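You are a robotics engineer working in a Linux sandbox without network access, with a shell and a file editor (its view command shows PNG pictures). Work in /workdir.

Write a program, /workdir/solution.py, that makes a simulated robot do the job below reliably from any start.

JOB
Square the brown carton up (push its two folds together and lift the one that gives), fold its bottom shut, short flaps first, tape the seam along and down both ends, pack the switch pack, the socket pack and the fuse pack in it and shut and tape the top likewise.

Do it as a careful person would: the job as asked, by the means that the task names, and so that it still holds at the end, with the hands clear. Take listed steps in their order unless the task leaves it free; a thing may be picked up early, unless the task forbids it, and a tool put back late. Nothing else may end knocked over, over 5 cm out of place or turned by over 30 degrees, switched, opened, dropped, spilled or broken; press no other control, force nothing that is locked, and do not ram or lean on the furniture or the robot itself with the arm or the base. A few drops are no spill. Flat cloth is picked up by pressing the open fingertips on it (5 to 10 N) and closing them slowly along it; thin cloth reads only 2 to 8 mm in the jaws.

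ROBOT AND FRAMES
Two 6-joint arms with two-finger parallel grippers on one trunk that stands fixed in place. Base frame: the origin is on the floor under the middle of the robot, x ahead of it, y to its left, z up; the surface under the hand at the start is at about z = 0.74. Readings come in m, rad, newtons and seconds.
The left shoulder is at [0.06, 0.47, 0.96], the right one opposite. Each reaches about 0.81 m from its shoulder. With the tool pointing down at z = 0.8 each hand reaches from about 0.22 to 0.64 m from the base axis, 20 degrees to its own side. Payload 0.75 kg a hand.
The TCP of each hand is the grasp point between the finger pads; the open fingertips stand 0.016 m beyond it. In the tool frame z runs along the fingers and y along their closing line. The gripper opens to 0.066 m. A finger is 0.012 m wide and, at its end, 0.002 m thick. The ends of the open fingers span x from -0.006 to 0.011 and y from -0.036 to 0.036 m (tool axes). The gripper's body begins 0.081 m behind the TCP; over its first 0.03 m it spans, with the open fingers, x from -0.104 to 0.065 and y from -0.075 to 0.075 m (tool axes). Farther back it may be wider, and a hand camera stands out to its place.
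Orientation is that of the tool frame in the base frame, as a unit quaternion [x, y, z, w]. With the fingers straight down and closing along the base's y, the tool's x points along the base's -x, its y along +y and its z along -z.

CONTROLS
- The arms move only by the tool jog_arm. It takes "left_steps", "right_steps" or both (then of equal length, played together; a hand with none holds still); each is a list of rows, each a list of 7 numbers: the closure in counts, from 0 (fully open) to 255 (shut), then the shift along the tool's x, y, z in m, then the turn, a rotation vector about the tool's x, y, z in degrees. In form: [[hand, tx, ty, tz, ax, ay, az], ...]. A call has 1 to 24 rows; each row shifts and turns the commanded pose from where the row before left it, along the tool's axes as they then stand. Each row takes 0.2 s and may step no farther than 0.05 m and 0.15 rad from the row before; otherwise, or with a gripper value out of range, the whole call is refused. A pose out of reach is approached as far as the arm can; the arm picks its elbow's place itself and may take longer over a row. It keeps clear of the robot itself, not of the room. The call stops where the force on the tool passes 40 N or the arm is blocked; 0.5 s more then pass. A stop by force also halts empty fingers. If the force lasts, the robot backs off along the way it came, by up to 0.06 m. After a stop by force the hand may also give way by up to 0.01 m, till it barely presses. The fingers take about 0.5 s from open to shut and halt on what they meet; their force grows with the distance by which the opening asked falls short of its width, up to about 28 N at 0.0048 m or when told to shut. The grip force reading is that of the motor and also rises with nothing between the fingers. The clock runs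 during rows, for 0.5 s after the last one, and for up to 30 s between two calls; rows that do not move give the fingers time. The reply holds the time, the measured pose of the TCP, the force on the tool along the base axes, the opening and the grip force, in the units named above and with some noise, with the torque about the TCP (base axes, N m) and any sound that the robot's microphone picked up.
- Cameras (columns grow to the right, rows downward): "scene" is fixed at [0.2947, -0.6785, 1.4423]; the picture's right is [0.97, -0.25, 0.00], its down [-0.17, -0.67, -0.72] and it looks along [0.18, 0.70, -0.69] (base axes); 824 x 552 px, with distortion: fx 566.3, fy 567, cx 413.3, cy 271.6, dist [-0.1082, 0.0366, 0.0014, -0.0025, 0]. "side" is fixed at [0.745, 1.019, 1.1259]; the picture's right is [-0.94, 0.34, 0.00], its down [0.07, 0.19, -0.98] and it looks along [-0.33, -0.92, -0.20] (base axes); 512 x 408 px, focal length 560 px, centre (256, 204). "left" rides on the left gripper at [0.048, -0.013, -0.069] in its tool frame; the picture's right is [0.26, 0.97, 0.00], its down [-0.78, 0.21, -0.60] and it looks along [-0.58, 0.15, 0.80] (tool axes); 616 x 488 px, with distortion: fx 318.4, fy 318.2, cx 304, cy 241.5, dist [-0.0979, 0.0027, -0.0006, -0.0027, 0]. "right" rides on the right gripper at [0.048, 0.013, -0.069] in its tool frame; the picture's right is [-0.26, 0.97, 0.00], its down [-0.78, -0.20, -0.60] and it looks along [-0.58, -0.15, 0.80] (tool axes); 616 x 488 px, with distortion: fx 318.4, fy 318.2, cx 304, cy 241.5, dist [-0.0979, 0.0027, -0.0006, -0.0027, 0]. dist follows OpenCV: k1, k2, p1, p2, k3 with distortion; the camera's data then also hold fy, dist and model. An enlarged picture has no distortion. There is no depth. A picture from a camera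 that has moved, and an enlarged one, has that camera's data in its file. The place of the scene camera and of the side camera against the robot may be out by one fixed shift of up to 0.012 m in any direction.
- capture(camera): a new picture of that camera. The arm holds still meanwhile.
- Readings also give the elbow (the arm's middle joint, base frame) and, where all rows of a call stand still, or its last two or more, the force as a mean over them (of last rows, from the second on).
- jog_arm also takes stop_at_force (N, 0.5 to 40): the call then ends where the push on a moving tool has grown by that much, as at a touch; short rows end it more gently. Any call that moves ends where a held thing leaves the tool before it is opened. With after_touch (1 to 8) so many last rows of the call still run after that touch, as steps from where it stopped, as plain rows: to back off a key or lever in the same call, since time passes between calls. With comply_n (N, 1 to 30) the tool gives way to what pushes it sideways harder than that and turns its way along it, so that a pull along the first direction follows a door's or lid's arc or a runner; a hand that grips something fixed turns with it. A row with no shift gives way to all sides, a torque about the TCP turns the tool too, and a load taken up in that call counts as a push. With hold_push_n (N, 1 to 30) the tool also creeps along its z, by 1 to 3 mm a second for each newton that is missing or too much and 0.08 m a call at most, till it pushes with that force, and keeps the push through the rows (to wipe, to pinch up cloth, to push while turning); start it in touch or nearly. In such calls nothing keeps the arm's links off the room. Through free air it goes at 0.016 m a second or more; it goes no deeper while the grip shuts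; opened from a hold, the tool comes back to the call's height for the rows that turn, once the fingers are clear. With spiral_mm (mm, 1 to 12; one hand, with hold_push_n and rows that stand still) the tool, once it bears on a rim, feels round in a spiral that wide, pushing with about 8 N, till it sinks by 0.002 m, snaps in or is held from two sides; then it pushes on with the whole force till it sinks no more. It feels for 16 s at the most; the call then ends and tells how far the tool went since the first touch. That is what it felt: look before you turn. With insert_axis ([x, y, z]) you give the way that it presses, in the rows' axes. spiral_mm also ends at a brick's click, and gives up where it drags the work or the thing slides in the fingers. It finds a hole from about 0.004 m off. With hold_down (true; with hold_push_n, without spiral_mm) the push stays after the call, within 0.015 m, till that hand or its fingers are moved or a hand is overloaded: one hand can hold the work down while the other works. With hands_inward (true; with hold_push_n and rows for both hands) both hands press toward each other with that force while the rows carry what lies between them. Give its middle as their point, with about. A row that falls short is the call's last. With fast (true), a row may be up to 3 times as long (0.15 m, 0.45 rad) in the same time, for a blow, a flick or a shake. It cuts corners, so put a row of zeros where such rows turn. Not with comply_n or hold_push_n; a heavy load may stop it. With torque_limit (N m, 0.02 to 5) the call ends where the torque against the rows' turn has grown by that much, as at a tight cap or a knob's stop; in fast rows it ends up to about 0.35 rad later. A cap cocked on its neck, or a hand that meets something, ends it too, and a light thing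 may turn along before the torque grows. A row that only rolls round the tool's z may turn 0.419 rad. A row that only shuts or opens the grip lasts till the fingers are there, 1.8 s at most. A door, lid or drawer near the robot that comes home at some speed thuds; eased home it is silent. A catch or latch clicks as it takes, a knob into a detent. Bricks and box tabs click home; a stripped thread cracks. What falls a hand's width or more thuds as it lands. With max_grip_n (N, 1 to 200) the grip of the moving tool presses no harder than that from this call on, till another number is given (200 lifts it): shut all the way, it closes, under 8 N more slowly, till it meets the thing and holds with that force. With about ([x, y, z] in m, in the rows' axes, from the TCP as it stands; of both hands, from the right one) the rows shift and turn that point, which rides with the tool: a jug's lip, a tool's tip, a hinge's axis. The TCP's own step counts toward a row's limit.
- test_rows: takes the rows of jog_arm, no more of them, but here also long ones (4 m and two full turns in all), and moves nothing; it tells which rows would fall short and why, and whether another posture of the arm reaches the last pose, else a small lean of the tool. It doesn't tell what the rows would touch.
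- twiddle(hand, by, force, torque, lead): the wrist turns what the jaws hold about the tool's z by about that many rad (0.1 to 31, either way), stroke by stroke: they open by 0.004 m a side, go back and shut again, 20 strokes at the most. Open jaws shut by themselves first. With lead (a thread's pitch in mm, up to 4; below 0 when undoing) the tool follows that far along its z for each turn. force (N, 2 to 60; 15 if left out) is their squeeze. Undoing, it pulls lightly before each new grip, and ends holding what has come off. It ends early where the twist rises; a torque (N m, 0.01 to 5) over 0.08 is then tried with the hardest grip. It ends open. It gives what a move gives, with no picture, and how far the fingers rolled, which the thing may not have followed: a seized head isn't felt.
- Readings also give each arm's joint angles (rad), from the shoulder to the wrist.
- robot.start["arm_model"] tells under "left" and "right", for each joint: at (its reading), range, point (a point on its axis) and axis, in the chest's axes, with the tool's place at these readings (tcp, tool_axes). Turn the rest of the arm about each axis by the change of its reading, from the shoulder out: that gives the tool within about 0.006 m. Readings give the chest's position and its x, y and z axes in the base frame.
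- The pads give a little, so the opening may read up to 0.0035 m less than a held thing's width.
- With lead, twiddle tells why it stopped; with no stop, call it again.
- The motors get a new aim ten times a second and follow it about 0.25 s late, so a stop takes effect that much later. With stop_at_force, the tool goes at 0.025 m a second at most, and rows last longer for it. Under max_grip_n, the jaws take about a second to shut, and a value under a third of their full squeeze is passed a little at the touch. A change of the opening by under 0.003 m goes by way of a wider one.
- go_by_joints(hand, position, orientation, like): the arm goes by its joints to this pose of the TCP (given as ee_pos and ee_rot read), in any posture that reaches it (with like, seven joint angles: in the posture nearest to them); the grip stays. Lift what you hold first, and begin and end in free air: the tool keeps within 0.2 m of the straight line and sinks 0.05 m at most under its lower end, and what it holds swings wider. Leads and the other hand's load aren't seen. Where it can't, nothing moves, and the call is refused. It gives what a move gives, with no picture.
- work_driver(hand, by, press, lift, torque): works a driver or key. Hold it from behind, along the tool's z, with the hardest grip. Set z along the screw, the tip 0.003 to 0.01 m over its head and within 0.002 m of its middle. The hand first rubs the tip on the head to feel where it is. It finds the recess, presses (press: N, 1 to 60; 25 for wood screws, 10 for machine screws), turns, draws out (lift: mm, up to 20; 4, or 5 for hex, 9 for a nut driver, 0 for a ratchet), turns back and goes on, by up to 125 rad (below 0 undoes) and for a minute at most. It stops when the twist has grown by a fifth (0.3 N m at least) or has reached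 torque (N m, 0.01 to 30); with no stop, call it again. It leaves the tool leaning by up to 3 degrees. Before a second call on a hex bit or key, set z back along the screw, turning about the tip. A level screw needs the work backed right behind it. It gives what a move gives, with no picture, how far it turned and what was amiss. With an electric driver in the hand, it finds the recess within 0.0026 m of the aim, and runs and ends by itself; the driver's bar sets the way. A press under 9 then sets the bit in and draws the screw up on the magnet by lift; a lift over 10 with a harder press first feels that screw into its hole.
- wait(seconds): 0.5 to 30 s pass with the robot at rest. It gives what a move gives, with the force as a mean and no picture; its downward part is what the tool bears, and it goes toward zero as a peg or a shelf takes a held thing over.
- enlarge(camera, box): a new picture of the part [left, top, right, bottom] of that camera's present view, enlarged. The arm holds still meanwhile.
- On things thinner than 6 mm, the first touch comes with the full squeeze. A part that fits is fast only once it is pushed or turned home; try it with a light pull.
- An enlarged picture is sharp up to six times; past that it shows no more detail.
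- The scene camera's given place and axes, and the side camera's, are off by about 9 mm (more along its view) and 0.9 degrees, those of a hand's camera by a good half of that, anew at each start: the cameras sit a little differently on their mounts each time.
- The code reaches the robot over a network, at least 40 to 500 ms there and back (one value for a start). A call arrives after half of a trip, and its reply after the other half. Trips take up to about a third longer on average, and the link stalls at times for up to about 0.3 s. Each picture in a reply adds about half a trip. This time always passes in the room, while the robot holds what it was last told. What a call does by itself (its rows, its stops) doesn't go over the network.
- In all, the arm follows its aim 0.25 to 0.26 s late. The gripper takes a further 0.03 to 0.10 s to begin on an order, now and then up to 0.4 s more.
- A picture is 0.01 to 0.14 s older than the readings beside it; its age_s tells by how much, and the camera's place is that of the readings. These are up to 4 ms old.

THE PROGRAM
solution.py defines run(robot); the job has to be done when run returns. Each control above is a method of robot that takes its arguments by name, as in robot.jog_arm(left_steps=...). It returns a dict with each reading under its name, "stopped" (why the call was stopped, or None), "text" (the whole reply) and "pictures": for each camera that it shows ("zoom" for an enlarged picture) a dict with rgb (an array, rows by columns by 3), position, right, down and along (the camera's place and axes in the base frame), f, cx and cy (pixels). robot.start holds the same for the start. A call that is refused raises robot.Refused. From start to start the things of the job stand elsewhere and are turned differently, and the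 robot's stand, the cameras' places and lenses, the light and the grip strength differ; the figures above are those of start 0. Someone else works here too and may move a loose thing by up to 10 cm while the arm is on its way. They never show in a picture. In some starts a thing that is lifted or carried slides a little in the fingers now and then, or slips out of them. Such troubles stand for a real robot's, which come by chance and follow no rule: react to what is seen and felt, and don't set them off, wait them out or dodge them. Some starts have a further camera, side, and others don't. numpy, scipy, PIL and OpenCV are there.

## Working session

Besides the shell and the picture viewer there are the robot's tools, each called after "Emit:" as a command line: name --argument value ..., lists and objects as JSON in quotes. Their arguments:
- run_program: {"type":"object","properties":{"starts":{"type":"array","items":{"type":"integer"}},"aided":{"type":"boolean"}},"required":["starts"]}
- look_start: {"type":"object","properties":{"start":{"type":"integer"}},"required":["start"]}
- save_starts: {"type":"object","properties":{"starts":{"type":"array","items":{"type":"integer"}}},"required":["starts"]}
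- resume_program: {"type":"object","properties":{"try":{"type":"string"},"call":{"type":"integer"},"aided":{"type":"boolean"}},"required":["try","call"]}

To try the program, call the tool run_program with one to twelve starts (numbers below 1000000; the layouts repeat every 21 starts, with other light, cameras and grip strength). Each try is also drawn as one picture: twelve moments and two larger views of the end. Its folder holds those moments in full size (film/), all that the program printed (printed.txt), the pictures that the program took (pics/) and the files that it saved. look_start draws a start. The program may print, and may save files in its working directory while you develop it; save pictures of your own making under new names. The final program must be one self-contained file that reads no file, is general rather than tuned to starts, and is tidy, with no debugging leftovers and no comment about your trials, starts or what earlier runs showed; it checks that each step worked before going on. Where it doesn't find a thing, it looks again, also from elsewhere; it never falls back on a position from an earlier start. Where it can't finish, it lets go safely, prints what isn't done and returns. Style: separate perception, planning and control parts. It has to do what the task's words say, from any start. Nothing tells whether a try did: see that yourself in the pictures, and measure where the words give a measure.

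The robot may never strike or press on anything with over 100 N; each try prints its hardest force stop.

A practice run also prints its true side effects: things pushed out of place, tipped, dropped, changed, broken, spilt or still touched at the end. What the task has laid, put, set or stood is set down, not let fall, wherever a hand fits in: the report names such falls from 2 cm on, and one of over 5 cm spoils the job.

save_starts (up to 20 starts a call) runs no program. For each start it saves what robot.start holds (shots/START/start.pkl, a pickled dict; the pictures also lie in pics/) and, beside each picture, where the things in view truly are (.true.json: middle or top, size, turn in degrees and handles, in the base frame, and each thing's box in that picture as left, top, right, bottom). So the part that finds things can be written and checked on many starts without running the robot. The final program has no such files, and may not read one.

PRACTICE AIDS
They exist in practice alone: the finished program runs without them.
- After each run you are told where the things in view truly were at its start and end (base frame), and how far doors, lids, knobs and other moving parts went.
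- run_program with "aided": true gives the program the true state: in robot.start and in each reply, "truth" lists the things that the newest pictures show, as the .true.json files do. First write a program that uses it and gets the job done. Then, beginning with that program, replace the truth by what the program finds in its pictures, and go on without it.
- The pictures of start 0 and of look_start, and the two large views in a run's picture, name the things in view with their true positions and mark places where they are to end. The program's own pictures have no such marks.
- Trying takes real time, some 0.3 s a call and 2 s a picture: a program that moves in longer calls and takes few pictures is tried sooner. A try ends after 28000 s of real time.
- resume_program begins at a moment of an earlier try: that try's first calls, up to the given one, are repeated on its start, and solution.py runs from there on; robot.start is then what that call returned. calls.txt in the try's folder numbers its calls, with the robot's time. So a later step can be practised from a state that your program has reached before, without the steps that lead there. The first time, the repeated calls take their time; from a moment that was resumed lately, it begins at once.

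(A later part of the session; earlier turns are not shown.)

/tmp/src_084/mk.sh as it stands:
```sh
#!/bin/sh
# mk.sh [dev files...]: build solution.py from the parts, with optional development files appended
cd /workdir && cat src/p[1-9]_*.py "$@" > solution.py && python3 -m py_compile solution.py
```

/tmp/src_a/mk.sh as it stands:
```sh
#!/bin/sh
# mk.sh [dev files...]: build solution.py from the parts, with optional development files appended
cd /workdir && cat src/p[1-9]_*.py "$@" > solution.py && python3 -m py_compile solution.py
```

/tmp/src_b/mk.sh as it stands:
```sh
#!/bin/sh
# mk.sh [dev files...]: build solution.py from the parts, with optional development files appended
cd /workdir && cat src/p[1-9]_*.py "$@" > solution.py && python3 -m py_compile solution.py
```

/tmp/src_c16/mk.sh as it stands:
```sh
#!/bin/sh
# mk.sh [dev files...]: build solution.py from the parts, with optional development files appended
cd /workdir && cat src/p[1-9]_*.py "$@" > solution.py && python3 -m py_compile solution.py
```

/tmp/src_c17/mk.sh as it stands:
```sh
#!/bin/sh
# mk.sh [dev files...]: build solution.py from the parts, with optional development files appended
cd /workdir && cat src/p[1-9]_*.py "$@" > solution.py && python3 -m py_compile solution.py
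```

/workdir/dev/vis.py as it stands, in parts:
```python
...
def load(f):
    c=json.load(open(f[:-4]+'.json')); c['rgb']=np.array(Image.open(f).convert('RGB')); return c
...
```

Emit:
resume_program --try "087_start137" --call 455

```text
start 137: the program ran to its end; ended at 1406 s after 143 calls; force stops 0; side effects: none; picture: runs/090_start137/film.png
truly, at the start (base frame, m): brown carton middle [0.431, -0.031, 0.742], turned -110.0 degrees; switch pack middle [0.415, 0.174, 0.757], turned -99.0 degrees; brown carton inside top [0.389, -0.016, 0.818], turned -110.0 degrees; socket pack middle [0.676, 0.199, 0.759], turned 5.0 degrees; fuse pack middle [0.656, 0.091, 0.757], turned -177.0 degrees; brown carton back bottom flap middle [0.297, -0.143, 0.751], turned to 0.0 degrees (shut 90.0, open 0.0); brown carton back wall middle [0.381, -0.172, 0.751], turned to 178.0 degrees (shut 90.0, open 0.0); brown carton front bottom flap middle [0.348, -0.001, 0.742], turned to 0.0 degrees (shut 90.0, open 0.0); brown carton right bottom flap middle [0.289, -0.177, 0.744], turned to -0.0 degrees (shut 90.0, open 0.0); brown carton left bottom flap middle [0.363, 0.03, 0.748], turned to 0.0 degrees (shut 90.0, open 0.0); brown carton right wall middle [0.369, -0.206, 0.744], turned to 2.0 degrees (shut 90.0, open 0.0); brown carton left wall middle [0.443, 0.002, 0.748], turned to 2.0 degrees (shut 90.0, open 0.0); brown carton back top flap middle [0.464, -0.202, 0.751], turned to 0.0 degrees (shut 90.0, open 0.0); brown carton right top flap middle [0.449, -0.234, 0.744], turned to -0.0 degrees (shut 90.0, open 0.0); brown carton front top flap middle [0.515, -0.061, 0.742], turned to 0.0 degrees (shut 90.0, open 0.0); brown carton left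 top flap middle [0.523, -0.027, 0.748], turned to 0.0 degrees (shut 90.0, open 0.0)
truly, at the end (base frame, m): brown carton middle [0.489, -0.029, 0.792], turned -40.0 degrees; switch pack middle [0.477, -0.117, 0.764], turned 141.0 degrees; brown carton inside top [0.44, -0.088, 0.748], turned -40.0 degrees; socket pack middle [0.477, -0.116, 0.8], turned -39.0 degrees; fuse pack middle [0.393, -0.048, 0.764], turned 140.0 degrees; brown carton right top flap middle [0.497, -0.136, 0.839], turned to 89.8 degrees (shut 90.0, open 0.0); brown carton back top flap middle [0.417, -0.119, 0.843], turned to 90.0 degrees (shut 90.0, open 0.0); red tape gun middle [0.547, -0.362, 0.769], turned -9.0 degrees
truly, parts that move: brown carton back bottom flap turns from 90 (shut) to 0 (open) degrees: 0 at the start, -2.3 to 90.4 on the way, 90 at the end; brown carton back wall turns from 90 (shut) to 0 (open) degrees: 178 at the start, 52.4 to 178 on the way, 91.1 at the end; brown carton front bottom flap turns from 90 (shut) to 0 (open) degrees: 0 at the start, -2.1 to 90.4 on the way, 90 at the end; brown carton right bottom flap turns from 90 (shut) to 0 (open) degrees: -0 at the start, -0 to 151.4 on the way, 89.7 at the end; brown carton left bottom flap turns from 90 (shut) to 0 (open) degrees: 0 at the start, 0 to 144.1 on the way, 89.7 at the end; brown carton right wall turns from 90 (shut) to 0 (open) degrees: 2 at the start, 2 to 127.6 on the way, 88.9 at the end; brown carton left wall turns from 90 (shut) to 0 (open) degrees: 2 at the start, 2 to 127.6 on the way, 88.9 at the end; brown carton back top flap turns from 90 (shut) to 0 (open) degrees: 0 at the start, -31.3 to 90.3 on the way, 90 at the end
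16 views 0.8268618714194781 Carton(x=np.float64(0.4555105324684282), y=np.float64(-0.029145420200112324), yaw=np.float64(-45.59482506706628), lying=False, corner=91.81721452617853, upper=(87, 87, np.float64(52.180908266212356), np.float64(53.992112252406855)), lower=(87, 87, np.float64(89.0), np.float64(89.0))) Gun(x=np.float64(0.4542037803663636), y=np.float64(-0.36660203766680743), yaw=np.float64(-7.361444918940028), on_edge=False) {'left': array([ 0.293, -0.405,  5.263]), 'right': array([ 0.251, -0.359,  5.274])}
carry 0.4557303686068012 -0.029120777323924103 -45.568583888812284 -> 0.44947378918039005 -0.09 [0.3, -1.355]
  strip |rrr|r|rrrr|rrrrrr|r|||r|||||r|s (-14 0 -10) lateral 0 0
taped Carton(x=np.float64(0.44726356930422256), y=np.float64(-0.08999002822192852), yaw=np.float64(-40.26864653153695), lying=False, corner=91.13648319679035, upper=(90.0, 90.0, 90.0, 90.0), lower=(87, 87, np.float64(89.0), np.float64(89.0)))
```

```bash
cd /workdir; src/mk.sh; awk 'length>120' solution.py; python3 -m pyflakes solution.py 2>&1 | head; diff /tmp/final_b.py solution.py
```

```text
python3.13: No module named pyflakes
1126a1127,1129
> AWKWARD_TILTS = {22: 0.5, 45: 0.5, 52: 2}        # what it costs a plan to clamp with the fingers at such an angle
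> 
> 
1141c1144,1145
<         tilts = itertools.product((-42, -28, 28, 42), (-45, -37, -30, 30, 37, 45))
---
>         tilts = list(itertools.product((-42, -28, 28, 42), (-45, -37, -30, 30, 37, 45)))
>         tilts += [] if roll else [(-52, -52), (52, 52)]
1164c1168
<                           (abs(wrap(twist, 180)) + abs(first) + abs(last)) / 200 + 0.5 * (abs(last) in (22, 45))))
---
>                           (abs(wrap(twist, 180)) + abs(first) + abs(last)) / 200 + AWKWARD_TILTS.get(abs(last), 0)))
1319a1324,1345
> def swung(gun, angle):
>     """The lying gun turned about its roll."""
>     x, y, _ = gun.centre + gun.axes @ (ROLL - turn(Z, angle) @ ROLL)
>     return Gun(x, y, gun.yaw + angle)
> 
> 
> def swinging_plans(arm, gun, angle):
>     """The shut fingers push the handle round the roll. Stages: above, beside, pushing, away."""
>     plans = []
>     for along, lean, roll in itertools.product((-0.035, 0, 0.025), (0, 15, 30), range(0, 360, 45)):
>         def pose(share, apart, height=0.0):
>             own = swung(gun, share * angle)
>             spot, side = own.centre + along * own.axes[:, 0], np.sign(angle) * own.axes[:, 1]
>             tool = arm.within_reach(spot + 0.045 * side, frame(pointing((-Y, lean)), X) @ turn(Z, roll))
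>             overhang = 0.016 * max(side @ tool[:, 2], 0) / -tool[2, 2]
>             return spot + (apart + overhang) * side + height * Z, tool
> 
>         plans.append(Plan([[pose(0, 0.028, 0.06)], [pose(0, 0.028)], [pose(share, 0.015) for share in (0, 0.5, 1)],
>                            [pose(1, 0.025), pose(1, 0.025, 0.06)]], lean / 50 + 10 * along))
>     return plans
> 
> 
2361c2387,2390
<             goal = replace(self.work, upper=carton.upper, lower=carton.lower)
---
>             goals = [replace(self.work, x=self.work.x - nearer, upper=carton.upper, lower=carton.lower)
>                      for nearer in (0, 0.01, 0.02)]
>             goal = next((goal for goal in goals if self.carrying(carton, goal, (0,))), goals[0])
>             self.work = replace(self.work, x=goal.x)
2367c2396
<         options = []
---
>         options, packed = [], [name for name, pack in self.scene.packs.items() if is_inside(carton, pack)]
2370c2399
<                 options.append(self.both(lambda arm: turning_plans(arm, carton, goal, roll), ("carton",), (),
---
>                 options.append(self.both(lambda arm: turning_plans(arm, carton, goal, roll), ("carton", *packed), (),
2626,2629c2655,2656
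<     def tip_gun(self):
<         """Lay the gun, which has fallen on edge, on its side again."""
<         goal = tipped(self.scene.gun)
<         plan = self.best("right", tipping_plans(self.scene.gun), ("gun",), opening=0)
---
>     def push_gun(self, plans, goal):
>         plan = self.best("right", plans, ("gun",), opening=0)
2631c2658
<             raise Failure("the fallen tape gun cannot be laid flat")
---
>             raise Failure("the tape gun cannot be taken as it lies")
2639a2667,2673
>     def swing_gun(self):
>         """Turn the lying gun so that its handle comes toward the shoulder."""
>         gun, arm = self.scene.gun, self.arms["right"]
>         x, y, _ = gun.centre + gun.axes @ ROLL - arm.shoulder
>         angle = np.clip(wrap(math.degrees(math.atan2(y, x)) + 12 - gun.yaw), -60, 60)
>         self.push_gun(swinging_plans(arm, gun, angle), swung(gun, angle))
> 
2641,2643c2675,2678
<         for _ in range(5):
<             if self.scene.gun.on_edge:
<                 self.tip_gun()
---
>         for _ in range(6):
>             gun = self.scene.gun
>             if gun.on_edge:
>                 self.push_gun(tipping_plans(gun), tipped(gun))
2645c2680
<             plan = self.best("right", gun_plans(self.scene.gun), ("gun handle",), ("table",), least=-0.012)
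---
>             plan = self.best("right", gun_plans(gun), ("gun handle",), ("table",), least=-0.012)
2647c2682,2683
<                 break
---
>                 self.swing_gun()
>                 continue
```

Emit:
run_program --starts '[108,109,110,111,112,113,114,115,117,118,119,158]'

```text
start 108: the program ran to its end; ended at 1228 s after 509 calls; force stops 0; side effects: none; picture: runs/091_start108/film.png
truly, at the start (base frame, m): brown carton middle [0.441, -0.016, 0.742], turned -81.0 degrees; switch pack middle [0.394, 0.199, 0.757], turned -23.0 degrees; brown carton inside top [0.397, -0.023, 0.818], turned -81.0 degrees; socket pack middle [0.609, 0.167, 0.759], turned -26.0 degrees; fuse pack middle [0.633, -0.07, 0.757], turned 108.0 degrees; brown carton front bottom flap middle [0.353, -0.03, 0.742], turned to 0.0 degrees (shut 90.0, open 0.0); brown carton back bottom flap middle [0.376, -0.178, 0.751], turned to 0.0 degrees (shut 90.0, open 0.0); brown carton left bottom flap middle [0.352, 0.006, 0.748], turned to 0.0 degrees (shut 90.0, open 0.0); brown carton right bottom flap middle [0.386, -0.212, 0.744], turned to -0.0 degrees (shut 90.0, open 0.0); brown carton back wall middle [0.464, -0.164, 0.751], turned to 178.0 degrees (shut 90.0, open 0.0); brown carton left wall middle [0.436, 0.019, 0.748], turned to 2.0 degrees (shut 90.0, open 0.0); brown carton right wall middle [0.47, -0.199, 0.744], turned to 2.0 degrees (shut 90.0, open 0.0); brown carton front top flap middle [0.529, -0.002, 0.742], turned to 0.0 degrees (shut 90.0, open 0.0); brown carton back top flap middle [0.552, -0.151, 0.751], turned to 0.0 degrees (shut 90.0, open 0.0); brown carton left top flap middle [0.52, 0.032, 0.748], turned to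 0.0 degrees (shut 90.0, open 0.0); brown carton right top flap middle [0.553, -0.186, 0.744], turned to -0.0 degrees (shut 90.0, open 0.0)
truly, at the end (base frame, m): brown carton middle [0.429, -0.023, 0.792], turned -39.0 degrees; switch pack middle [0.417, -0.113, 0.764], turned -39.0 degrees; brown carton inside top [0.381, -0.082, 0.748], turned -39.0 degrees; socket pack middle [0.419, -0.117, 0.8], turned -38.0 degrees; fuse pack middle [0.332, -0.048, 0.764], turned 140.0 degrees
truly, parts that move: brown carton front bottom flap turns from 90 (shut) to 0 (open) degrees: 0 at the start, -1.3 to 90.4 on the way, 90 at the end; brown carton back bottom flap turns from 90 (shut) to 0 (open) degrees: 0 at the start, -1.5 to 90.4 on the way, 90 at the end; brown carton left bottom flap turns from 90 (shut) to 0 (open) degrees: 0 at the start, 0 to 150.6 on the way, 89.7 at the end; brown carton right bottom flap turns from 90 (shut) to 0 (open) degrees: -0 at the start, -0 to 151.2 on the way, 89.7 at the end; brown carton back wall turns from 90 (shut) to 0 (open) degrees: 178 at the start, 45.5 to 178 on the way, 90.8 at the end; brown carton left wall turns from 90 (shut) to 0 (open) degrees: 2 at the start, 2 to 134.5 on the way, 89.2 at the end; brown carton right wall turns from 90 (shut) to 0 (open) degrees: 2 at the start, 2 to 134.5 on the way, 89.2 at the end; brown carton front top flap turns from 90 (shut) to 0 (open) degrees: 0 at the start, -30.4 to 90.3 on the way, 90.2 at the end

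start 109: the program ran to its end; ended at 1139 s after 523 calls; force stops 1, the hardest at 40 N; side effects: none; picture: runs/091_start109/film.png
truly, at the start (base frame, m): brown carton middle [0.404, -0.041, 0.742], turned -73.0 degrees; switch pack middle [0.312, 0.188, 0.757], turned -50.0 degrees; brown carton inside top [0.361, -0.054, 0.818], turned -73.0 degrees; socket pack middle [0.485, 0.178, 0.759], turned 89.0 degrees; fuse pack middle [0.597, 0.166, 0.757], turned 28.0 degrees; brown carton back wall middle [0.447, -0.185, 0.751], turned to 178.0 degrees (shut 90.0, open 0.0); brown carton back bottom flap middle [0.362, -0.211, 0.751], turned to 0.0 degrees (shut 90.0, open 0.0); brown carton right wall middle [0.458, -0.218, 0.744], turned to 2.0 degrees (shut 90.0, open 0.0); brown carton right bottom flap middle [0.376, -0.243, 0.744], turned to -0.0 degrees (shut 90.0, open 0.0); brown carton front bottom flap middle [0.319, -0.067, 0.742], turned to 0.0 degrees (shut 90.0, open 0.0); brown carton left wall middle [0.394, -0.008, 0.748], turned to 2.0 degrees (shut 90.0, open 0.0); brown carton left bottom flap middle [0.312, -0.032, 0.748], turned to 0.0 degrees (shut 90.0, open 0.0); brown carton back top flap middle [0.532, -0.159, 0.751], turned to 0.0 degrees (shut 90.0, open 0.0); brown carton right top flap middle [0.539, -0.194, 0.744], turned to -0.0 degrees (shut 90.0, open 0.0); brown carton front top flap middle [0.489, -0.015, 0.742], turned to 0.0 degrees (shut 90.0, open 0.0); brown carton left top flap middle [0.475, 0.017, 0.748], turned to 0.0 degrees (shut 90.0, open 0.0)
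truly, at the end (base frame, m): brown carton middle [0.43, -0.028, 0.792], turned -39.0 degrees; switch pack middle [0.42, -0.116, 0.764], turned -39.0 degrees; brown carton inside top [0.382, -0.088, 0.748], turned -39.0 degrees; socket pack middle [0.418, -0.114, 0.8], turned 140.0 degrees; fuse pack middle [0.336, -0.05, 0.764], turned -41.0 degrees
truly, parts that move: brown carton back wall turns from 90 (shut) to 0 (open) degrees: 178 at the start, 45 to 178 on the way, 89.5 at the end; brown carton back bottom flap turns from 90 (shut) to 0 (open) degrees: 0 at the start, -0.9 to 90.3 on the way, 90 at the end; brown carton right wall turns from 90 (shut) to 0 (open) degrees: 2 at the start, 2 to 135 on the way, 90.5 at the end; brown carton right bottom flap turns from 90 (shut) to 0 (open) degrees: -0 at the start, -0 to 147.6 on the way, 89.7 at the end; brown carton front bottom flap turns from 90 (shut) to 0 (open) degrees: 0 at the start, -0.6 to 90.3 on the way, 90 at the end; brown carton left wall turns from 90 (shut) to 0 (open) degrees: 2 at the start, 2 to 135 on the way, 90.5 at the end; brown carton left bottom flap turns from 90 (shut) to 0 (open) degrees: 0 at the start, 0 to 149.5 on the way, 89.7 at the end; brown carton back top flap turns from 90 (shut) to 0 (open) degrees: 0 at the start, -31.5 to 90.3 on the way, 89.9 at the end

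start 110: the program ran to its end; ended at 1126 s after 503 calls; force stops 0; side effects: none; picture: runs/091_start110/film.png
truly, at the start (base frame, m): brown carton middle [0.375, -0.03, 0.742], turned -90.0 degrees; switch pack middle [0.316, 0.207, 0.757], turned -83.0 degrees; brown carton inside top [0.33, -0.03, 0.818], turned -90.0 degrees; socket pack middle [0.467, 0.208, 0.759], turned 126.0 degrees; fuse pack middle [0.605, 0.085, 0.757], turned 81.0 degrees; brown carton back wall middle [0.375, -0.18, 0.751], turned to 178.0 degrees (shut 90.0, open 0.0); brown carton back bottom flap middle [0.286, -0.18, 0.751], turned to 0.0 degrees (shut 90.0, open 0.0); brown carton front bottom flap middle [0.286, -0.03, 0.742], turned to 0.0 degrees (shut 90.0, open 0.0); brown carton left wall middle [0.375, 0.005, 0.748], turned to 2.0 degrees (shut 90.0, open 0.0); brown carton left bottom flap middle [0.29, 0.005, 0.748], turned to 0.0 degrees (shut 90.0, open 0.0); brown carton right wall middle [0.375, -0.215, 0.744], turned to 2.0 degrees (shut 90.0, open 0.0); brown carton right bottom flap middle [0.29, -0.215, 0.744], turned to -0.0 degrees (shut 90.0, open 0.0); brown carton back top flap middle [0.464, -0.18, 0.751], turned to 0.0 degrees (shut 90.0, open 0.0); brown carton front top flap middle [0.464, -0.03, 0.742], turned to 0.0 degrees (shut 90.0, open 0.0); brown carton left top flap middle [0.46, 0.005, 0.748], turned to 0.0 degrees (shut 90.0, open 0.0); brown carton right top flap middle [0.46, -0.215, 0.744], turned to -0.0 degrees (shut 90.0, open 0.0)
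truly, at the end (base frame, m): brown carton middle [0.429, -0.026, 0.792], turned -40.0 degrees; switch pack middle [0.416, -0.117, 0.764], turned -41.0 degrees; brown carton inside top [0.38, -0.085, 0.748], turned -40.0 degrees; socket pack middle [0.414, -0.119, 0.8], turned 140.0 degrees; fuse pack middle [0.333, -0.043, 0.764], turned 141.0 degrees
truly, parts that move: brown carton back wall turns from 90 (shut) to 0 (open) degrees: 178 at the start, 45 to 178 on the way, 91.4 at the end; brown carton back bottom flap turns from 90 (shut) to 0 (open) degrees: 0 at the start, 0 to 90.3 on the way, 90 at the end; brown carton front bottom flap turns from 90 (shut) to 0 (open) degrees: 0 at the start, 0 to 90.3 on the way, 90 at the end; brown carton left wall turns from 90 (shut) to 0 (open) degrees: 2 at the start, 2 to 135 on the way, 88.6 at the end; brown carton left bottom flap turns from 90 (shut) to 0 (open) degrees: 0 at the start, 0 to 149.5 on the way, 89.7 at the end; brown carton right wall turns from 90 (shut) to 0 (open) degrees: 2 at the start, 2 to 135 on the way, 88.6 at the end; brown carton right bottom flap turns from 90 (shut) to 0 (open) degrees: -0 at the start, -0 to 147.9 on the way, 89.7 at the end; brown carton back top flap turns from 90 (shut) to 0 (open) degrees: 0 at the start, -31.4 to 90.3 on the way, 90.1 at the end

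start 111: the program ran to its end; ended at 1136 s after 514 calls; force stops 0; side effects: none; picture: runs/091_start111/film.png
truly, at the start (base frame, m): brown carton middle [0.482, 0.026, 0.742], turned -111.0 degrees; switch pack middle [0.36, 0.249, 0.757], turned 145.0 degrees; brown carton inside top [0.441, 0.042, 0.818], turned -111.0 degrees; socket pack middle [0.512, 0.232, 0.759], turned -3.0 degrees; fuse pack middle [0.684, 0.21, 0.757], turned -39.0 degrees; brown carton back bottom flap middle [0.346, -0.083, 0.751], turned to 0.0 degrees (shut 90.0, open 0.0); brown carton right bottom flap middle [0.337, -0.117, 0.744], turned to -0.0 degrees (shut 90.0, open 0.0); brown carton back wall middle [0.429, -0.114, 0.751], turned to 178.0 degrees (shut 90.0, open 0.0); brown carton right wall middle [0.417, -0.148, 0.744], turned to 2.0 degrees (shut 90.0, open 0.0); brown carton front bottom flap middle [0.399, 0.057, 0.742], turned to 0.0 degrees (shut 90.0, open 0.0); brown carton left bottom flap middle [0.415, 0.089, 0.748], turned to 0.0 degrees (shut 90.0, open 0.0); brown carton back top flap middle [0.512, -0.146, 0.751], turned to 0.0 degrees (shut 90.0, open 0.0); brown carton left wall middle [0.495, 0.059, 0.748], turned to 2.0 degrees (shut 90.0, open 0.0); brown carton right top flap middle [0.496, -0.177, 0.744], turned to -0.0 degrees (shut 90.0, open 0.0); brown carton front top flap middle [0.565, -0.006, 0.742], turned to 0.0 degrees (shut 90.0, open 0.0); brown carton left top flap middle [0.574, 0.029, 0.748], turned to 0.0 degrees (shut 90.0, open 0.0)
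truly, at the end (base frame, m): brown carton middle [0.434, -0.031, 0.792], turned -41.0 degrees; switch pack middle [0.424, -0.119, 0.764], turned 139.0 degrees; brown carton inside top [0.384, -0.089, 0.748], turned -41.0 degrees; socket pack middle [0.424, -0.122, 0.8], turned -40.0 degrees; fuse pack middle [0.34, -0.054, 0.764], turned -42.0 degrees
truly, parts that move: brown carton back bottom flap turns from 90 (shut) to 0 (open) degrees: 0 at the start, -0.1 to 90.3 on the way, 90 at the end; brown carton right bottom flap turns from 90 (shut) to 0 (open) degrees: -0 at the start, -0 to 150.8 on the way, 89.7 at the end; brown carton back wall turns from 90 (shut) to 0 (open) degrees: 178 at the start, 45 to 178 on the way, 91.7 at the end; brown carton right wall turns from 90 (shut) to 0 (open) degrees: 2 at the start, 2 to 135 on the way, 88.3 at the end; brown carton front bottom flap turns from 90 (shut) to 0 (open) degrees: 0 at the start, 0 to 90.3 on the way, 90 at the end; brown carton left bottom flap turns from 90 (shut) to 0 (open) degrees: 0 at the start, 0 to 149.7 on the way, 89.7 at the end; brown carton back top flap turns from 90 (shut) to 0 (open) degrees: 0 at the start, -31.6 to 90.3 on the way, 90.1 at the end; brown carton left wall turns from 90 (shut) to 0 (open) degrees: 2 at the start, 2 to 135 on the way, 88.3 at the end

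start 112: the program ran to its end; ended at 1318 s after 571 calls; force stops 0; side effects: none; picture: runs/091_start112/film.png
truly, at the start (base frame, m): brown carton middle [0.371, -0.064, 0.742], turned -77.0 degrees; switch pack middle [0.32, 0.227, 0.757], turned -6.0 degrees; brown carton inside top [0.328, -0.074, 0.818], turned -77.0 degrees; socket pack middle [0.502, 0.205, 0.759], turned -75.0 degrees; fuse pack middle [0.667, 0.234, 0.757], turned 73.0 degrees; brown carton front bottom flap middle [0.285, -0.084, 0.742], turned to 0.0 degrees (shut 90.0, open 0.0); brown carton left bottom flap middle [0.281, -0.049, 0.748], turned to 0.0 degrees (shut 90.0, open 0.0); brown carton left wall middle [0.363, -0.029, 0.748], turned to 2.0 degrees (shut 90.0, open 0.0); brown carton back bottom flap middle [0.32, -0.23, 0.751], turned to 0.0 degrees (shut 90.0, open 0.0); brown carton back wall middle [0.406, -0.209, 0.751], turned to 178.0 degrees (shut 90.0, open 0.0); brown carton left top flap middle [0.446, -0.01, 0.748], turned to 0.0 degrees (shut 90.0, open 0.0); brown carton front top flap middle [0.458, -0.043, 0.742], turned to 0.0 degrees (shut 90.0, open 0.0); brown carton right bottom flap middle [0.332, -0.263, 0.744], turned to -0.0 degrees (shut 90.0, open 0.0); brown carton right wall middle [0.414, -0.244, 0.744], turned to 2.0 degrees (shut 90.0, open 0.0); brown carton back top flap middle [0.493, -0.189, 0.751], turned to 0.0 degrees (shut 90.0, open 0.0); brown carton right top flap middle [0.497, -0.224, 0.744], turned to -0.0 degrees (shut 90.0, open 0.0)
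truly, at the end (base frame, m): brown carton middle [0.432, -0.032, 0.792], turned -40.0 degrees; switch pack middle [0.42, -0.122, 0.764], turned -40.0 degrees; brown carton inside top [0.384, -0.091, 0.748], turned -40.0 degrees; socket pack middle [0.422, -0.121, 0.8], turned -40.0 degrees; fuse pack middle [0.337, -0.054, 0.764], turned 139.0 degrees
truly, parts that move: brown carton front bottom flap turns from 90 (shut) to 0 (open) degrees: 0 at the start, -1.5 to 90.4 on the way, 90 at the end; brown carton left bottom flap turns from 90 (shut) to 0 (open) degrees: 0 at the start, 0 to 150 on the way, 89.7 at the end; brown carton left wall turns from 90 (shut) to 0 (open) degrees: 2 at the start, 2 to 135 on the way, 89.6 at the end; brown carton back bottom flap turns from 90 (shut) to 0 (open) degrees: 0 at the start, -1.6 to 90.4 on the way, 90 at the end; brown carton back wall turns from 90 (shut) to 0 (open) degrees: 178 at the start, 45 to 178 on the way, 90.4 at the end; brown carton left top flap turns from 90 (shut) to 0 (open) degrees: 0 at the start, -102.7 to 97.5 on the way, 89.8 at the end; brown carton front top flap turns from 90 (shut) to 0 (open) degrees: 0 at the start, -31.9 to 90.3 on the way, 90.2 at the end; brown carton right bottom flap turns from 90 (shut) to 0 (open) degrees: -0 at the start, -0 to 150.8 on the way, 89.7 at the end

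start 113: the program ran to its end; ended at 1159 s after 508 calls; force stops 0; side effects: none; picture: runs/091_start113/film.png
truly, at the start (base frame, m): brown carton middle [0.392, -0.045, 0.742], turned -90.0 degrees; switch pack middle [0.325, 0.151, 0.757], turned -132.0 degrees; brown carton inside top [0.348, -0.045, 0.818], turned -90.0 degrees; socket pack middle [0.5, 0.174, 0.759], turned 172.0 degrees; fuse pack middle [0.576, 0.073, 0.757], turned 143.0 degrees; brown carton front bottom flap middle [0.304, -0.045, 0.742], turned to 0.0 degrees (shut 90.0, open 0.0); brown carton left bottom flap middle [0.307, -0.01, 0.748], turned to 0.0 degrees (shut 90.0, open 0.0); brown carton left wall middle [0.392, -0.01, 0.748], turned to 2.0 degrees (shut 90.0, open 0.0); brown carton back bottom flap middle [0.303, -0.195, 0.751], turned to 0.0 degrees (shut 90.0, open 0.0); brown carton back wall middle [0.392, -0.195, 0.751], turned to 178.0 degrees (shut 90.0, open 0.0); brown carton right bottom flap middle [0.307, -0.23, 0.744], turned to -0.0 degrees (shut 90.0, open 0.0); brown carton right wall middle [0.392, -0.23, 0.744], turned to 2.0 degrees (shut 90.0, open 0.0); brown carton front top flap middle [0.481, -0.045, 0.742], turned to 0.0 degrees (shut 90.0, open 0.0); brown carton left top flap middle [0.477, -0.01, 0.748], turned to 0.0 degrees (shut 90.0, open 0.0); brown carton back top flap middle [0.481, -0.195, 0.751], turned to 0.0 degrees (shut 90.0, open 0.0); brown carton right top flap middle [0.477, -0.23, 0.744], turned to -0.0 degrees (shut 90.0, open 0.0)
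truly, at the end (base frame, m): brown carton middle [0.431, -0.03, 0.792], turned -40.0 degrees; switch pack middle [0.42, -0.122, 0.764], turned -41.0 degrees; brown carton inside top [0.381, -0.089, 0.748], turned -40.0 degrees; socket pack middle [0.418, -0.123, 0.8], turned 140.0 degrees; fuse pack middle [0.337, -0.051, 0.764], turned 139.0 degrees
truly, parts that move: brown carton front bottom flap turns from 90 (shut) to 0 (open) degrees: 0 at the start, -1.2 to 90.3 on the way, 90 at the end; brown carton left bottom flap turns from 90 (shut) to 0 (open) degrees: 0 at the start, 0 to 149.4 on the way, 89.7 at the end; brown carton left wall turns from 90 (shut) to 0 (open) degrees: 2 at the start, 2 to 135 on the way, 88.9 at the end; brown carton back bottom flap turns from 90 (shut) to 0 (open) degrees: 0 at the start, -1.5 to 90.3 on the way, 90 at the end; brown carton back wall turns from 90 (shut) to 0 (open) degrees: 178 at the start, 45 to 178 on the way, 91.1 at the end; brown carton right bottom flap turns from 90 (shut) to 0 (open) degrees: -0 at the start, -0 to 148.7 on the way, 89.7 at the end; brown carton right wall turns from 90 (shut) to 0 (open) degrees: 2 at the start, 2 to 135 on the way, 88.9 at the end; brown carton front top flap turns from 90 (shut) to 0 (open) degrees: 0 at the start, -31.6 to 90.3 on the way, 90.2 at the end

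start 114: the program ran to its end; ended at 1182 s after 526 calls; force stops 0; side effects: none; picture: runs/091_start114/film.png
truly, at the start (base frame, m): brown carton middle [0.409, -0.151, 0.742], turned -84.0 degrees; switch pack middle [0.35, 0.055, 0.757], turned 62.0 degrees; brown carton inside top [0.365, -0.155, 0.818], turned -84.0 degrees; socket pack middle [0.497, 0.069, 0.759], turned 126.0 degrees; fuse pack middle [0.611, -0.133, 0.757], turned 96.0 degrees; brown carton right wall middle [0.428, -0.335, 0.744], turned to 2.0 degrees (shut 90.0, open 0.0); brown carton back wall middle [0.424, -0.3, 0.751], turned to 178.0 degrees (shut 90.0, open 0.0); brown carton right top flap middle [0.512, -0.327, 0.744], turned to -0.0 degrees (shut 90.0, open 0.0); brown carton back top flap middle [0.513, -0.291, 0.751], turned to 0.0 degrees (shut 90.0, open 0.0); brown carton right bottom flap middle [0.343, -0.344, 0.744], turned to -0.0 degrees (shut 90.0, open 0.0); brown carton back bottom flap middle [0.336, -0.309, 0.751], turned to 0.0 degrees (shut 90.0, open 0.0); brown carton left wall middle [0.406, -0.116, 0.748], turned to 2.0 degrees (shut 90.0, open 0.0); red tape gun middle [0.579, -0.457, 0.769], turned 3.0 degrees; brown carton left bottom flap middle [0.321, -0.125, 0.748], turned to 0.0 degrees (shut 90.0, open 0.0); brown carton left top flap middle [0.49, -0.108, 0.748], turned to 0.0 degrees (shut 90.0, open 0.0); brown carton front bottom flap middle [0.321, -0.16, 0.742], turned to 0.0 degrees (shut 90.0, open 0.0)
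truly, at the end (base frame, m): brown carton middle [0.43, -0.032, 0.792], turned -40.0 degrees; switch pack middle [0.418, -0.121, 0.764], turned 140.0 degrees; brown carton inside top [0.38, -0.09, 0.748], turned -40.0 degrees; socket pack middle [0.416, -0.122, 0.8], turned 142.0 degrees; fuse pack middle [0.332, -0.054, 0.764], turned -40.0 degrees
truly, parts that move: brown carton right wall turns from 90 (shut) to 0 (open) degrees: 2 at the start, 2 to 135 on the way, 89 at the end; brown carton back wall turns from 90 (shut) to 0 (open) degrees: 178 at the start, 45 to 178 on the way, 91 at the end; brown carton right top flap turns from 90 (shut) to 0 (open) degrees: -0 at the start, -103 to 104.3 on the way, 89.9 at the end; brown carton back top flap turns from 90 (shut) to 0 (open) degrees: 0 at the start, -32 to 90.3 on the way, 90 at the end; brown carton right bottom flap turns from 90 (shut) to 0 (open) degrees: -0 at the start, -0 to 149.7 on the way, 89.7 at the end; brown carton back bottom flap turns from 90 (shut) to 0 (open) degrees: 0 at the start, -1.5 to 90.4 on the way, 90 at the end; brown carton left wall turns from 90 (shut) to 0 (open) degrees: 2 at the start, 2 to 135 on the way, 89 at the end; brown carton left bottom flap turns from 90 (shut) to 0 (open) degrees: 0 at the start, 0 to 150.8 on the way, 89.7 at the end

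start 115: the program ran to its end; ended at 1205 s after 536 calls; force stops 0; side effects: none; picture: runs/091_start115/film.png
truly, at the start (base frame, m): brown carton middle [0.418, -0.162, 0.742], turned -107.0 degrees; switch pack middle [0.312, 0.076, 0.757], turned -93.0 degrees; brown carton inside top [0.375, -0.148, 0.818], turned -107.0 degrees; socket pack middle [0.423, 0.084, 0.759], turned 76.0 degrees; fuse pack middle [0.536, 0.096, 0.757], turned -155.0 degrees; brown carton left bottom flap middle [0.347, -0.103, 0.748], turned to 0.0 degrees (shut 90.0, open 0.0); brown carton front bottom flap middle [0.333, -0.135, 0.742], turned to 0.0 degrees (shut 90.0, open 0.0); brown carton left wall middle [0.428, -0.128, 0.748], turned to 2.0 degrees (shut 90.0, open 0.0); brown carton back bottom flap middle [0.288, -0.278, 0.751], turned to 0.0 degrees (shut 90.0, open 0.0); brown carton back wall middle [0.373, -0.305, 0.751], turned to 178.0 degrees (shut 90.0, open 0.0); brown carton right bottom flap middle [0.281, -0.313, 0.744], turned to -0.0 degrees (shut 90.0, open 0.0); brown carton left top flap middle [0.509, -0.154, 0.748], turned to 0.0 degrees (shut 90.0, open 0.0); brown carton right wall middle [0.362, -0.339, 0.744], turned to 2.0 degrees (shut 90.0, open 0.0); brown carton front top flap middle [0.503, -0.189, 0.742], turned to 0.0 degrees (shut 90.0, open 0.0); brown carton back top flap middle [0.458, -0.332, 0.751], turned to 0.0 degrees (shut 90.0, open 0.0); brown carton right top flap middle [0.443, -0.364, 0.744], turned to -0.0 degrees (shut 90.0, open 0.0)
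truly, at the end (base frame, m): brown carton middle [0.432, -0.028, 0.792], turned -41.0 degrees; switch pack middle [0.418, -0.12, 0.764], turned -40.0 degrees; brown carton inside top [0.382, -0.086, 0.748], turned -41.0 degrees; socket pack middle [0.418, -0.119, 0.8], turned 139.0 degrees; fuse pack middle [0.339, -0.049, 0.764], turned 139.0 degrees
truly, parts that move: brown carton left bottom flap turns from 90 (shut) to 0 (open) degrees: 0 at the start, 0 to 150 on the way, 89.7 at the end; brown carton front bottom flap turns from 90 (shut) to 0 (open) degrees: 0 at the start, -1.5 to 90.3 on the way, 90 at the end; brown carton left wall turns from 90 (shut) to 0 (open) degrees: 2 at the start, 2 to 135 on the way, 88.4 at the end; brown carton back bottom flap turns from 90 (shut) to 0 (open) degrees: 0 at the start, -1.5 to 90.3 on the way, 90 at the end; brown carton back wall turns from 90 (shut) to 0 (open) degrees: 178 at the start, 45 to 178 on the way, 91.6 at the end; brown carton right bottom flap turns from 90 (shut) to 0 (open) degrees: -0 at the start, -0 to 146.6 on the way, 89.7 at the end; brown carton left top flap turns from 90 (shut) to 0 (open) degrees: 0 at the start, -102.6 to 98.1 on the way, 89.9 at the end; brown carton right wall turns from 90 (shut) to 0 (open) degrees: 2 at the start, 2 to 135 on the way, 88.4 at the end

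start 117: the program ran to its end; ended at 1190 s after 526 calls; force stops 0; side effects: none; picture: runs/091_start117/film.png
truly, at the start (base frame, m): brown carton middle [0.345, 0.039, 0.742], turned -90.0 degrees; switch pack middle [0.257, 0.225, 0.757], turned 121.0 degrees; brown carton inside top [0.3, 0.039, 0.818], turned -90.0 degrees; socket pack middle [0.49, 0.264, 0.759], turned -150.0 degrees; fuse pack middle [0.582, 0.066, 0.757], turned 154.0 degrees; brown carton back bottom flap middle [0.255, -0.111, 0.751], turned to 0.0 degrees (shut 90.0, open 0.0); brown carton back wall middle [0.344, -0.111, 0.751], turned to 178.0 degrees (shut 90.0, open 0.0); brown carton right bottom flap middle [0.259, -0.146, 0.744], turned to -0.0 degrees (shut 90.0, open 0.0); brown carton front bottom flap middle [0.256, 0.039, 0.742], turned to 0.0 degrees (shut 90.0, open 0.0); brown carton right wall middle [0.344, -0.146, 0.744], turned to 2.0 degrees (shut 90.0, open 0.0); brown carton left bottom flap middle [0.26, 0.074, 0.748], turned to 0.0 degrees (shut 90.0, open 0.0); brown carton left wall middle [0.345, 0.074, 0.748], turned to 2.0 degrees (shut 90.0, open 0.0); brown carton back top flap middle [0.433, -0.111, 0.751], turned to 0.0 degrees (shut 90.0, open 0.0); brown carton right top flap middle [0.429, -0.146, 0.744], turned to -0.0 degrees (shut 90.0, open 0.0); brown carton front top flap middle [0.433, 0.039, 0.742], turned to 0.0 degrees (shut 90.0, open 0.0); brown carton left top flap middle [0.43, 0.074, 0.748], turned to 0.0 degrees (shut 90.0, open 0.0)
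truly, at the end (base frame, m): brown carton middle [0.429, -0.029, 0.792], turned -39.0 degrees; switch pack middle [0.418, -0.119, 0.764], turned 140.0 degrees; brown carton inside top [0.381, -0.089, 0.748], turned -39.0 degrees; socket pack middle [0.419, -0.12, 0.8], turned 141.0 degrees; fuse pack middle [0.332, -0.053, 0.764], turned 140.0 degrees
truly, parts that move: brown carton back bottom flap turns from 90 (shut) to 0 (open) degrees: 0 at the start, -1 to 90.3 on the way, 90 at the end; brown carton back wall turns from 90 (shut) to 0 (open) degrees: 178 at the start, 45.2 to 178 on the way, 89.4 at the end; brown carton right bottom flap turns from 90 (shut) to 0 (open) degrees: -0 at the start, -0 to 148.7 on the way, 89.7 at the end; brown carton front bottom flap turns from 90 (shut) to 0 (open) degrees: 0 at the start, -0.8 to 90.3 on the way, 90 at the end; brown carton right wall turns from 90 (shut) to 0 (open) degrees: 2 at the start, 2 to 134.8 on the way, 90.6 at the end; brown carton left bottom flap turns from 90 (shut) to 0 (open) degrees: 0 at the start, 0 to 150.1 on the way, 89.7 at the end; brown carton left wall turns from 90 (shut) to 0 (open) degrees: 2 at the start, 2 to 134.8 on the way, 90.6 at the end; brown carton back top flap turns from 90 (shut) to 0 (open) degrees: 0 at the start, -32.6 to 90.3 on the way, 89.8 at the end

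start 118: the program ran to its end; ended at 1189 s after 527 calls; force stops 0; side effects: none; picture: runs/091_start118/film.png
truly, at the start (base frame, m): brown carton middle [0.315, -0.094, 0.742], turned -74.0 degrees; switch pack middle [0.381, 0.132, 0.757], turned 96.0 degrees; brown carton inside top [0.272, -0.106, 0.818], turned -74.0 degrees; socket pack middle [0.524, 0.126, 0.759], turned -124.0 degrees; fuse pack middle [0.595, -0.111, 0.757], turned -54.0 degrees; brown carton back wall middle [0.356, -0.238, 0.751], turned to 178.0 degrees (shut 90.0, open 0.0); brown carton back bottom flap middle [0.27, -0.263, 0.751], turned to 0.0 degrees (shut 90.0, open 0.0); brown carton left wall middle [0.305, -0.06, 0.748], turned to 2.0 degrees (shut 90.0, open 0.0); brown carton front bottom flap middle [0.229, -0.119, 0.742], turned to 0.0 degrees (shut 90.0, open 0.0); brown carton left bottom flap middle [0.223, -0.084, 0.748], turned to 0.0 degrees (shut 90.0, open 0.0); brown carton right wall middle [0.366, -0.272, 0.744], turned to 2.0 degrees (shut 90.0, open 0.0); brown carton back top flap middle [0.441, -0.214, 0.751], turned to 0.0 degrees (shut 90.0, open 0.0); brown carton right bottom flap middle [0.284, -0.295, 0.744], turned to -0.0 degrees (shut 90.0, open 0.0); brown carton front top flap middle [0.4, -0.07, 0.742], turned to 0.0 degrees (shut 90.0, open 0.0); brown carton left top flap middle [0.387, -0.037, 0.748], turned to 0.0 degrees (shut 90.0, open 0.0); brown carton right top flap middle [0.447, -0.249, 0.744], turned to -0.0 degrees (shut 90.0, open 0.0)
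truly, at the end (base frame, m): brown carton middle [0.42, -0.024, 0.792], turned -39.0 degrees; switch pack middle [0.41, -0.115, 0.764], turned 141.0 degrees; brown carton inside top [0.372, -0.084, 0.748], turned -39.0 degrees; socket pack middle [0.408, -0.114, 0.8], turned -38.0 degrees; fuse pack middle [0.326, -0.049, 0.764], turned -39.0 degrees
truly, parts that move: brown carton back wall turns from 90 (shut) to 0 (open) degrees: 178 at the start, 45 to 178 on the way, 92 at the end; brown carton back bottom flap turns from 90 (shut) to 0 (open) degrees: 0 at the start, -1.5 to 90.3 on the way, 90 at the end; brown carton left wall turns from 90 (shut) to 0 (open) degrees: 2 at the start, 2 to 135 on the way, 88 at the end; brown carton front bottom flap turns from 90 (shut) to 0 (open) degrees: 0 at the start, -1.5 to 90.3 on the way, 90 at the end; brown carton left bottom flap turns from 90 (shut) to 0 (open) degrees: 0 at the start, 0 to 150.3 on the way, 89.7 at the end; brown carton right wall turns from 90 (shut) to 0 (open) degrees: 2 at the start, 2 to 135 on the way, 88 at the end; brown carton back top flap turns from 90 (shut) to 0 (open) degrees: 0 at the start, -31.6 to 90.3 on the way, 90.1 at the end; brown carton right bottom flap turns from 90 (shut) to 0 (open) degrees: -0 at the start, -0 to 147.4 on the way, 89.7 at the end

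start 119: the program ran to its end; ended at 1122 s after 502 calls; force stops 0; side effects: none; picture: runs/091_start119/film.png
truly, at the start (base frame, m): brown carton middle [0.422, -0.093, 0.742], turned -86.0 degrees; switch pack middle [0.364, 0.114, 0.757], turned -40.0 degrees; brown carton inside top [0.378, -0.096, 0.818], turned -86.0 degrees; socket pack middle [0.512, 0.14, 0.759], turned 134.0 degrees; fuse pack middle [0.654, 0.108, 0.757], turned -80.0 degrees; brown carton front bottom flap middle [0.334, -0.1, 0.742], turned to 0.0 degrees (shut 90.0, open 0.0); brown carton left bottom flap middle [0.335, -0.064, 0.748], turned to 0.0 degrees (shut 90.0, open 0.0); brown carton back bottom flap middle [0.344, -0.249, 0.751], turned to 0.0 degrees (shut 90.0, open 0.0); brown carton left wall middle [0.42, -0.058, 0.748], turned to 2.0 degrees (shut 90.0, open 0.0); brown carton back wall middle [0.433, -0.243, 0.751], turned to 178.0 degrees (shut 90.0, open 0.0); brown carton right bottom flap middle [0.351, -0.284, 0.744], turned to -0.0 degrees (shut 90.0, open 0.0); brown carton right wall middle [0.436, -0.278, 0.744], turned to 2.0 degrees (shut 90.0, open 0.0); brown carton left top flap middle [0.505, -0.052, 0.748], turned to 0.0 degrees (shut 90.0, open 0.0); brown carton front top flap middle [0.511, -0.087, 0.742], turned to 0.0 degrees (shut 90.0, open 0.0); brown carton back top flap middle [0.522, -0.236, 0.751], turned to 0.0 degrees (shut 90.0, open 0.0); brown carton right top flap middle [0.52, -0.272, 0.744], turned to -0.0 degrees (shut 90.0, open 0.0)
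truly, at the end (base frame, m): brown carton middle [0.429, -0.027, 0.792], turned -39.0 degrees; switch pack middle [0.418, -0.116, 0.764], turned 142.0 degrees; brown carton inside top [0.381, -0.087, 0.748], turned -39.0 degrees; socket pack middle [0.418, -0.114, 0.8], turned 140.0 degrees; fuse pack middle [0.333, -0.049, 0.764], turned -39.0 degrees
truly, parts that move: brown carton front bottom flap turns from 90 (shut) to 0 (open) degrees: 0 at the start, -1.1 to 90.4 on the way, 90 at the end; brown carton left bottom flap turns from 90 (shut) to 0 (open) degrees: 0 at the start, 0 to 150.3 on the way, 89.7 at the end; brown carton back bottom flap turns from 90 (shut) to 0 (open) degrees: 0 at the start, -1.4 to 90.4 on the way, 90 at the end; brown carton left wall turns from 90 (shut) to 0 (open) degrees: 2 at the start, 2 to 135 on the way, 89.6 at the end; brown carton back wall turns from 90 (shut) to 0 (open) degrees: 178 at the start, 45 to 178 on the way, 90.4 at the end; brown carton right bottom flap turns from 90 (shut) to 0 (open) degrees: -0 at the start, -0 to 150.8 on the way, 89.7 at the end; brown carton right wall turns from 90 (shut) to 0 (open) degrees: 2 at the start, 2 to 135 on the way, 89.6 at the end; brown carton left top flap turns from 90 (shut) to 0 (open) degrees: 0 at the start, -103.2 to 98.5 on the way, 89.9 at the end

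start 158: the program ran to its end; ended at 1268 s after 555 calls; force stops 0; side effects: none; picture: runs/091_start158/film.png
truly, at the start (base frame, m): brown carton middle [0.431, -0.031, 0.742], turned -110.0 degrees; switch pack middle [0.415, 0.174, 0.757], turned -99.0 degrees; brown carton inside top [0.389, -0.016, 0.818], turned -110.0 degrees; socket pack middle [0.676, 0.199, 0.759], turned 5.0 degrees; fuse pack middle [0.656, 0.091, 0.757], turned -177.0 degrees; brown carton back bottom flap middle [0.297, -0.143, 0.751], turned to 0.0 degrees (shut 90.0, open 0.0); brown carton back wall middle [0.381, -0.172, 0.751], turned to 178.0 degrees (shut 90.0, open 0.0); brown carton front bottom flap middle [0.348, -0.001, 0.742], turned to 0.0 degrees (shut 90.0, open 0.0); brown carton left bottom flap middle [0.363, 0.03, 0.748], turned to 0.0 degrees (shut 90.0, open 0.0); brown carton right bottom flap middle [0.289, -0.177, 0.744], turned to -0.0 degrees (shut 90.0, open 0.0); brown carton left wall middle [0.443, 0.002, 0.748], turned to 2.0 degrees (shut 90.0, open 0.0); brown carton right wall middle [0.369, -0.206, 0.744], turned to 2.0 degrees (shut 90.0, open 0.0); brown carton back top flap middle [0.464, -0.202, 0.751], turned to 0.0 degrees (shut 90.0, open 0.0); brown carton front top flap middle [0.515, -0.061, 0.742], turned to 0.0 degrees (shut 90.0, open 0.0); brown carton left top flap middle [0.523, -0.027, 0.748], turned to 0.0 degrees (shut 90.0, open 0.0); brown carton right top flap middle [0.449, -0.234, 0.744], turned to -0.0 degrees (shut 90.0, open 0.0)
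truly, at the end (base frame, m): brown carton middle [0.523, -0.032, 0.792], turned -42.0 degrees; switch pack middle [0.509, -0.12, 0.764], turned 138.0 degrees; brown carton inside top [0.471, -0.088, 0.748], turned -42.0 degrees; socket pack middle [0.51, -0.121, 0.8], turned -43.0 degrees; fuse pack middle [0.43, -0.049, 0.764], turned 137.0 degrees
truly, parts that move: brown carton back bottom flap turns from 90 (shut) to 0 (open) degrees: 0 at the start, -3.2 to 90.4 on the way, 90 at the end; brown carton back wall turns from 90 (shut) to 0 (open) degrees: 178 at the start, 45 to 178 on the way, 92.6 at the end; brown carton front bottom flap turns from 90 (shut) to 0 (open) degrees: 0 at the start, -3.4 to 90.3 on the way, 90 at the end; brown carton left bottom flap turns from 90 (shut) to 0 (open) degrees: 0 at the start, 0 to 143.1 on the way, 89.7 at the end; brown carton right bottom flap turns from 90 (shut) to 0 (open) degrees: -0 at the start, -0 to 156 on the way, 89.7 at the end; brown carton left wall turns from 90 (shut) to 0 (open) degrees: 2 at the start, 2 to 135 on the way, 87.4 at the end; brown carton right wall turns from 90 (shut) to 0 (open) degrees: 2 at the start, 2 to 135 on the way, 87.4 at the end; brown carton back top flap turns from 90 (shut) to 0 (open) degrees: 0 at the start, -31.4 to 90.3 on the way, 90 at the end
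```

```bash
cd /workdir; cp solution.py /tmp/final_c.py; for d in runs/091_*; do echo $d $(cat $d/printed.txt); done
```

```text
runs/091_start108
runs/091_start109
runs/091_start110
runs/091_start111
runs/091_start112
runs/091_start113
runs/091_start114
runs/091_start115
runs/091_start117
runs/091_start118
runs/091_start119
runs/091_start158
```

```bash
cd /workdir; cat > /tmp/sheet.py <<'E'
import glob,json,numpy as np
from PIL import Image,ImageDraw
runs=sorted(glob.glob('runs/091_*'))
def crop(f,c,r=.14):
    k=json.load(open(f[:-4]+'.json')); d=np.array(c)-k['position']; z=d@k['along']
    u=k['cx']+k['f']*(d@k['right'])/z; v=k['cy']+k['f']*(d@k['down'])/z; s=k['f']*r/z
    return Image.open(f).convert('RGB').crop((u-s,v-.75*s,u+s,v+.75*s)).resize((300,225))
im=Image.new('RGB',(1800,6*225)); 
for i,r in enumerate(runs):
    c=(.471 if '158' in r else .381,-.088,.82)
    L=sorted(glob.glob(r+'/pics/*_left.png'))[-1]; R=sorted(glob.glob(r+'/pics/*_right.png'))[-1]
    F=Image.open(r+'/film.png').convert('RGB').crop((90,640,570,1000)).resize((300,225))
    for j,x in enumerate((F,crop(L,c),crop(R,c))): im.paste(x,((i%2)*900+300*j,(i//2)*225))
    ImageDraw.Draw(im).text(((i%2)*900+4,(i//2)*225+4),r[-3:],fill=(0,255,255))
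im.save('/tmp/top91.png')
E
python3 /tmp/sheet.py; grep -vc "jog_arm$\|capture$\|wait$\|go_by_joints$" runs/091_start109/calls.txt; grep -v "jog_arm$\|capture$\|wait$\|go_by_joints$" runs/091_start109/calls.txt | head; for s in 108 109; do ls runs/091_start$s/pics | grep png | tr '\n' ' ' | sed 's/.png//g; s/_left/L/g; s/_right/R/g'; echo; done
```

```text
0
000L 000R 000_scene 000_side 004L 007L 010L 012L 015L 017L 023L 028L 033R 036R 039R 041R 044R 046R 049R 055R 067L 083L 084R 094R 120L 121R 138L 139R 159L 160R 180L 181R 183R 194L 197L 259R 262L 263R 281L 282R 300L 301R 319L 320R 322L 331R 332L 335R 343R 345L 348L 358R 359L 361R 368R 370R 373L 381L 383L 393R 394L 396R 402L 404L 422L 423R 437L 438R 472L 473R 486L 487R 489R 499L 501L 560R 563L 564R 
000L 000R 000_scene 000_side 004L 006L 009L 011L 014L 016L 022L 027L 032R 035R 037R 040R 042R 045R 047R 053R 071L 072R 084L 085R 111L 112R 129L 130R 150L 151R 170L 171R 173R 185L 188L 251R 254L 255R 273L 274R 294L 295R 314L 315R 317L 327L 337R 338L 341R 350R 352L 361R 362L 365R 373R 376R 378L 387L 389L 397R 398L 401R 409L 429L 430R 443L 444R 482L 483R 495L 496R 498R 509L 511L 570R 573L 574R 
```

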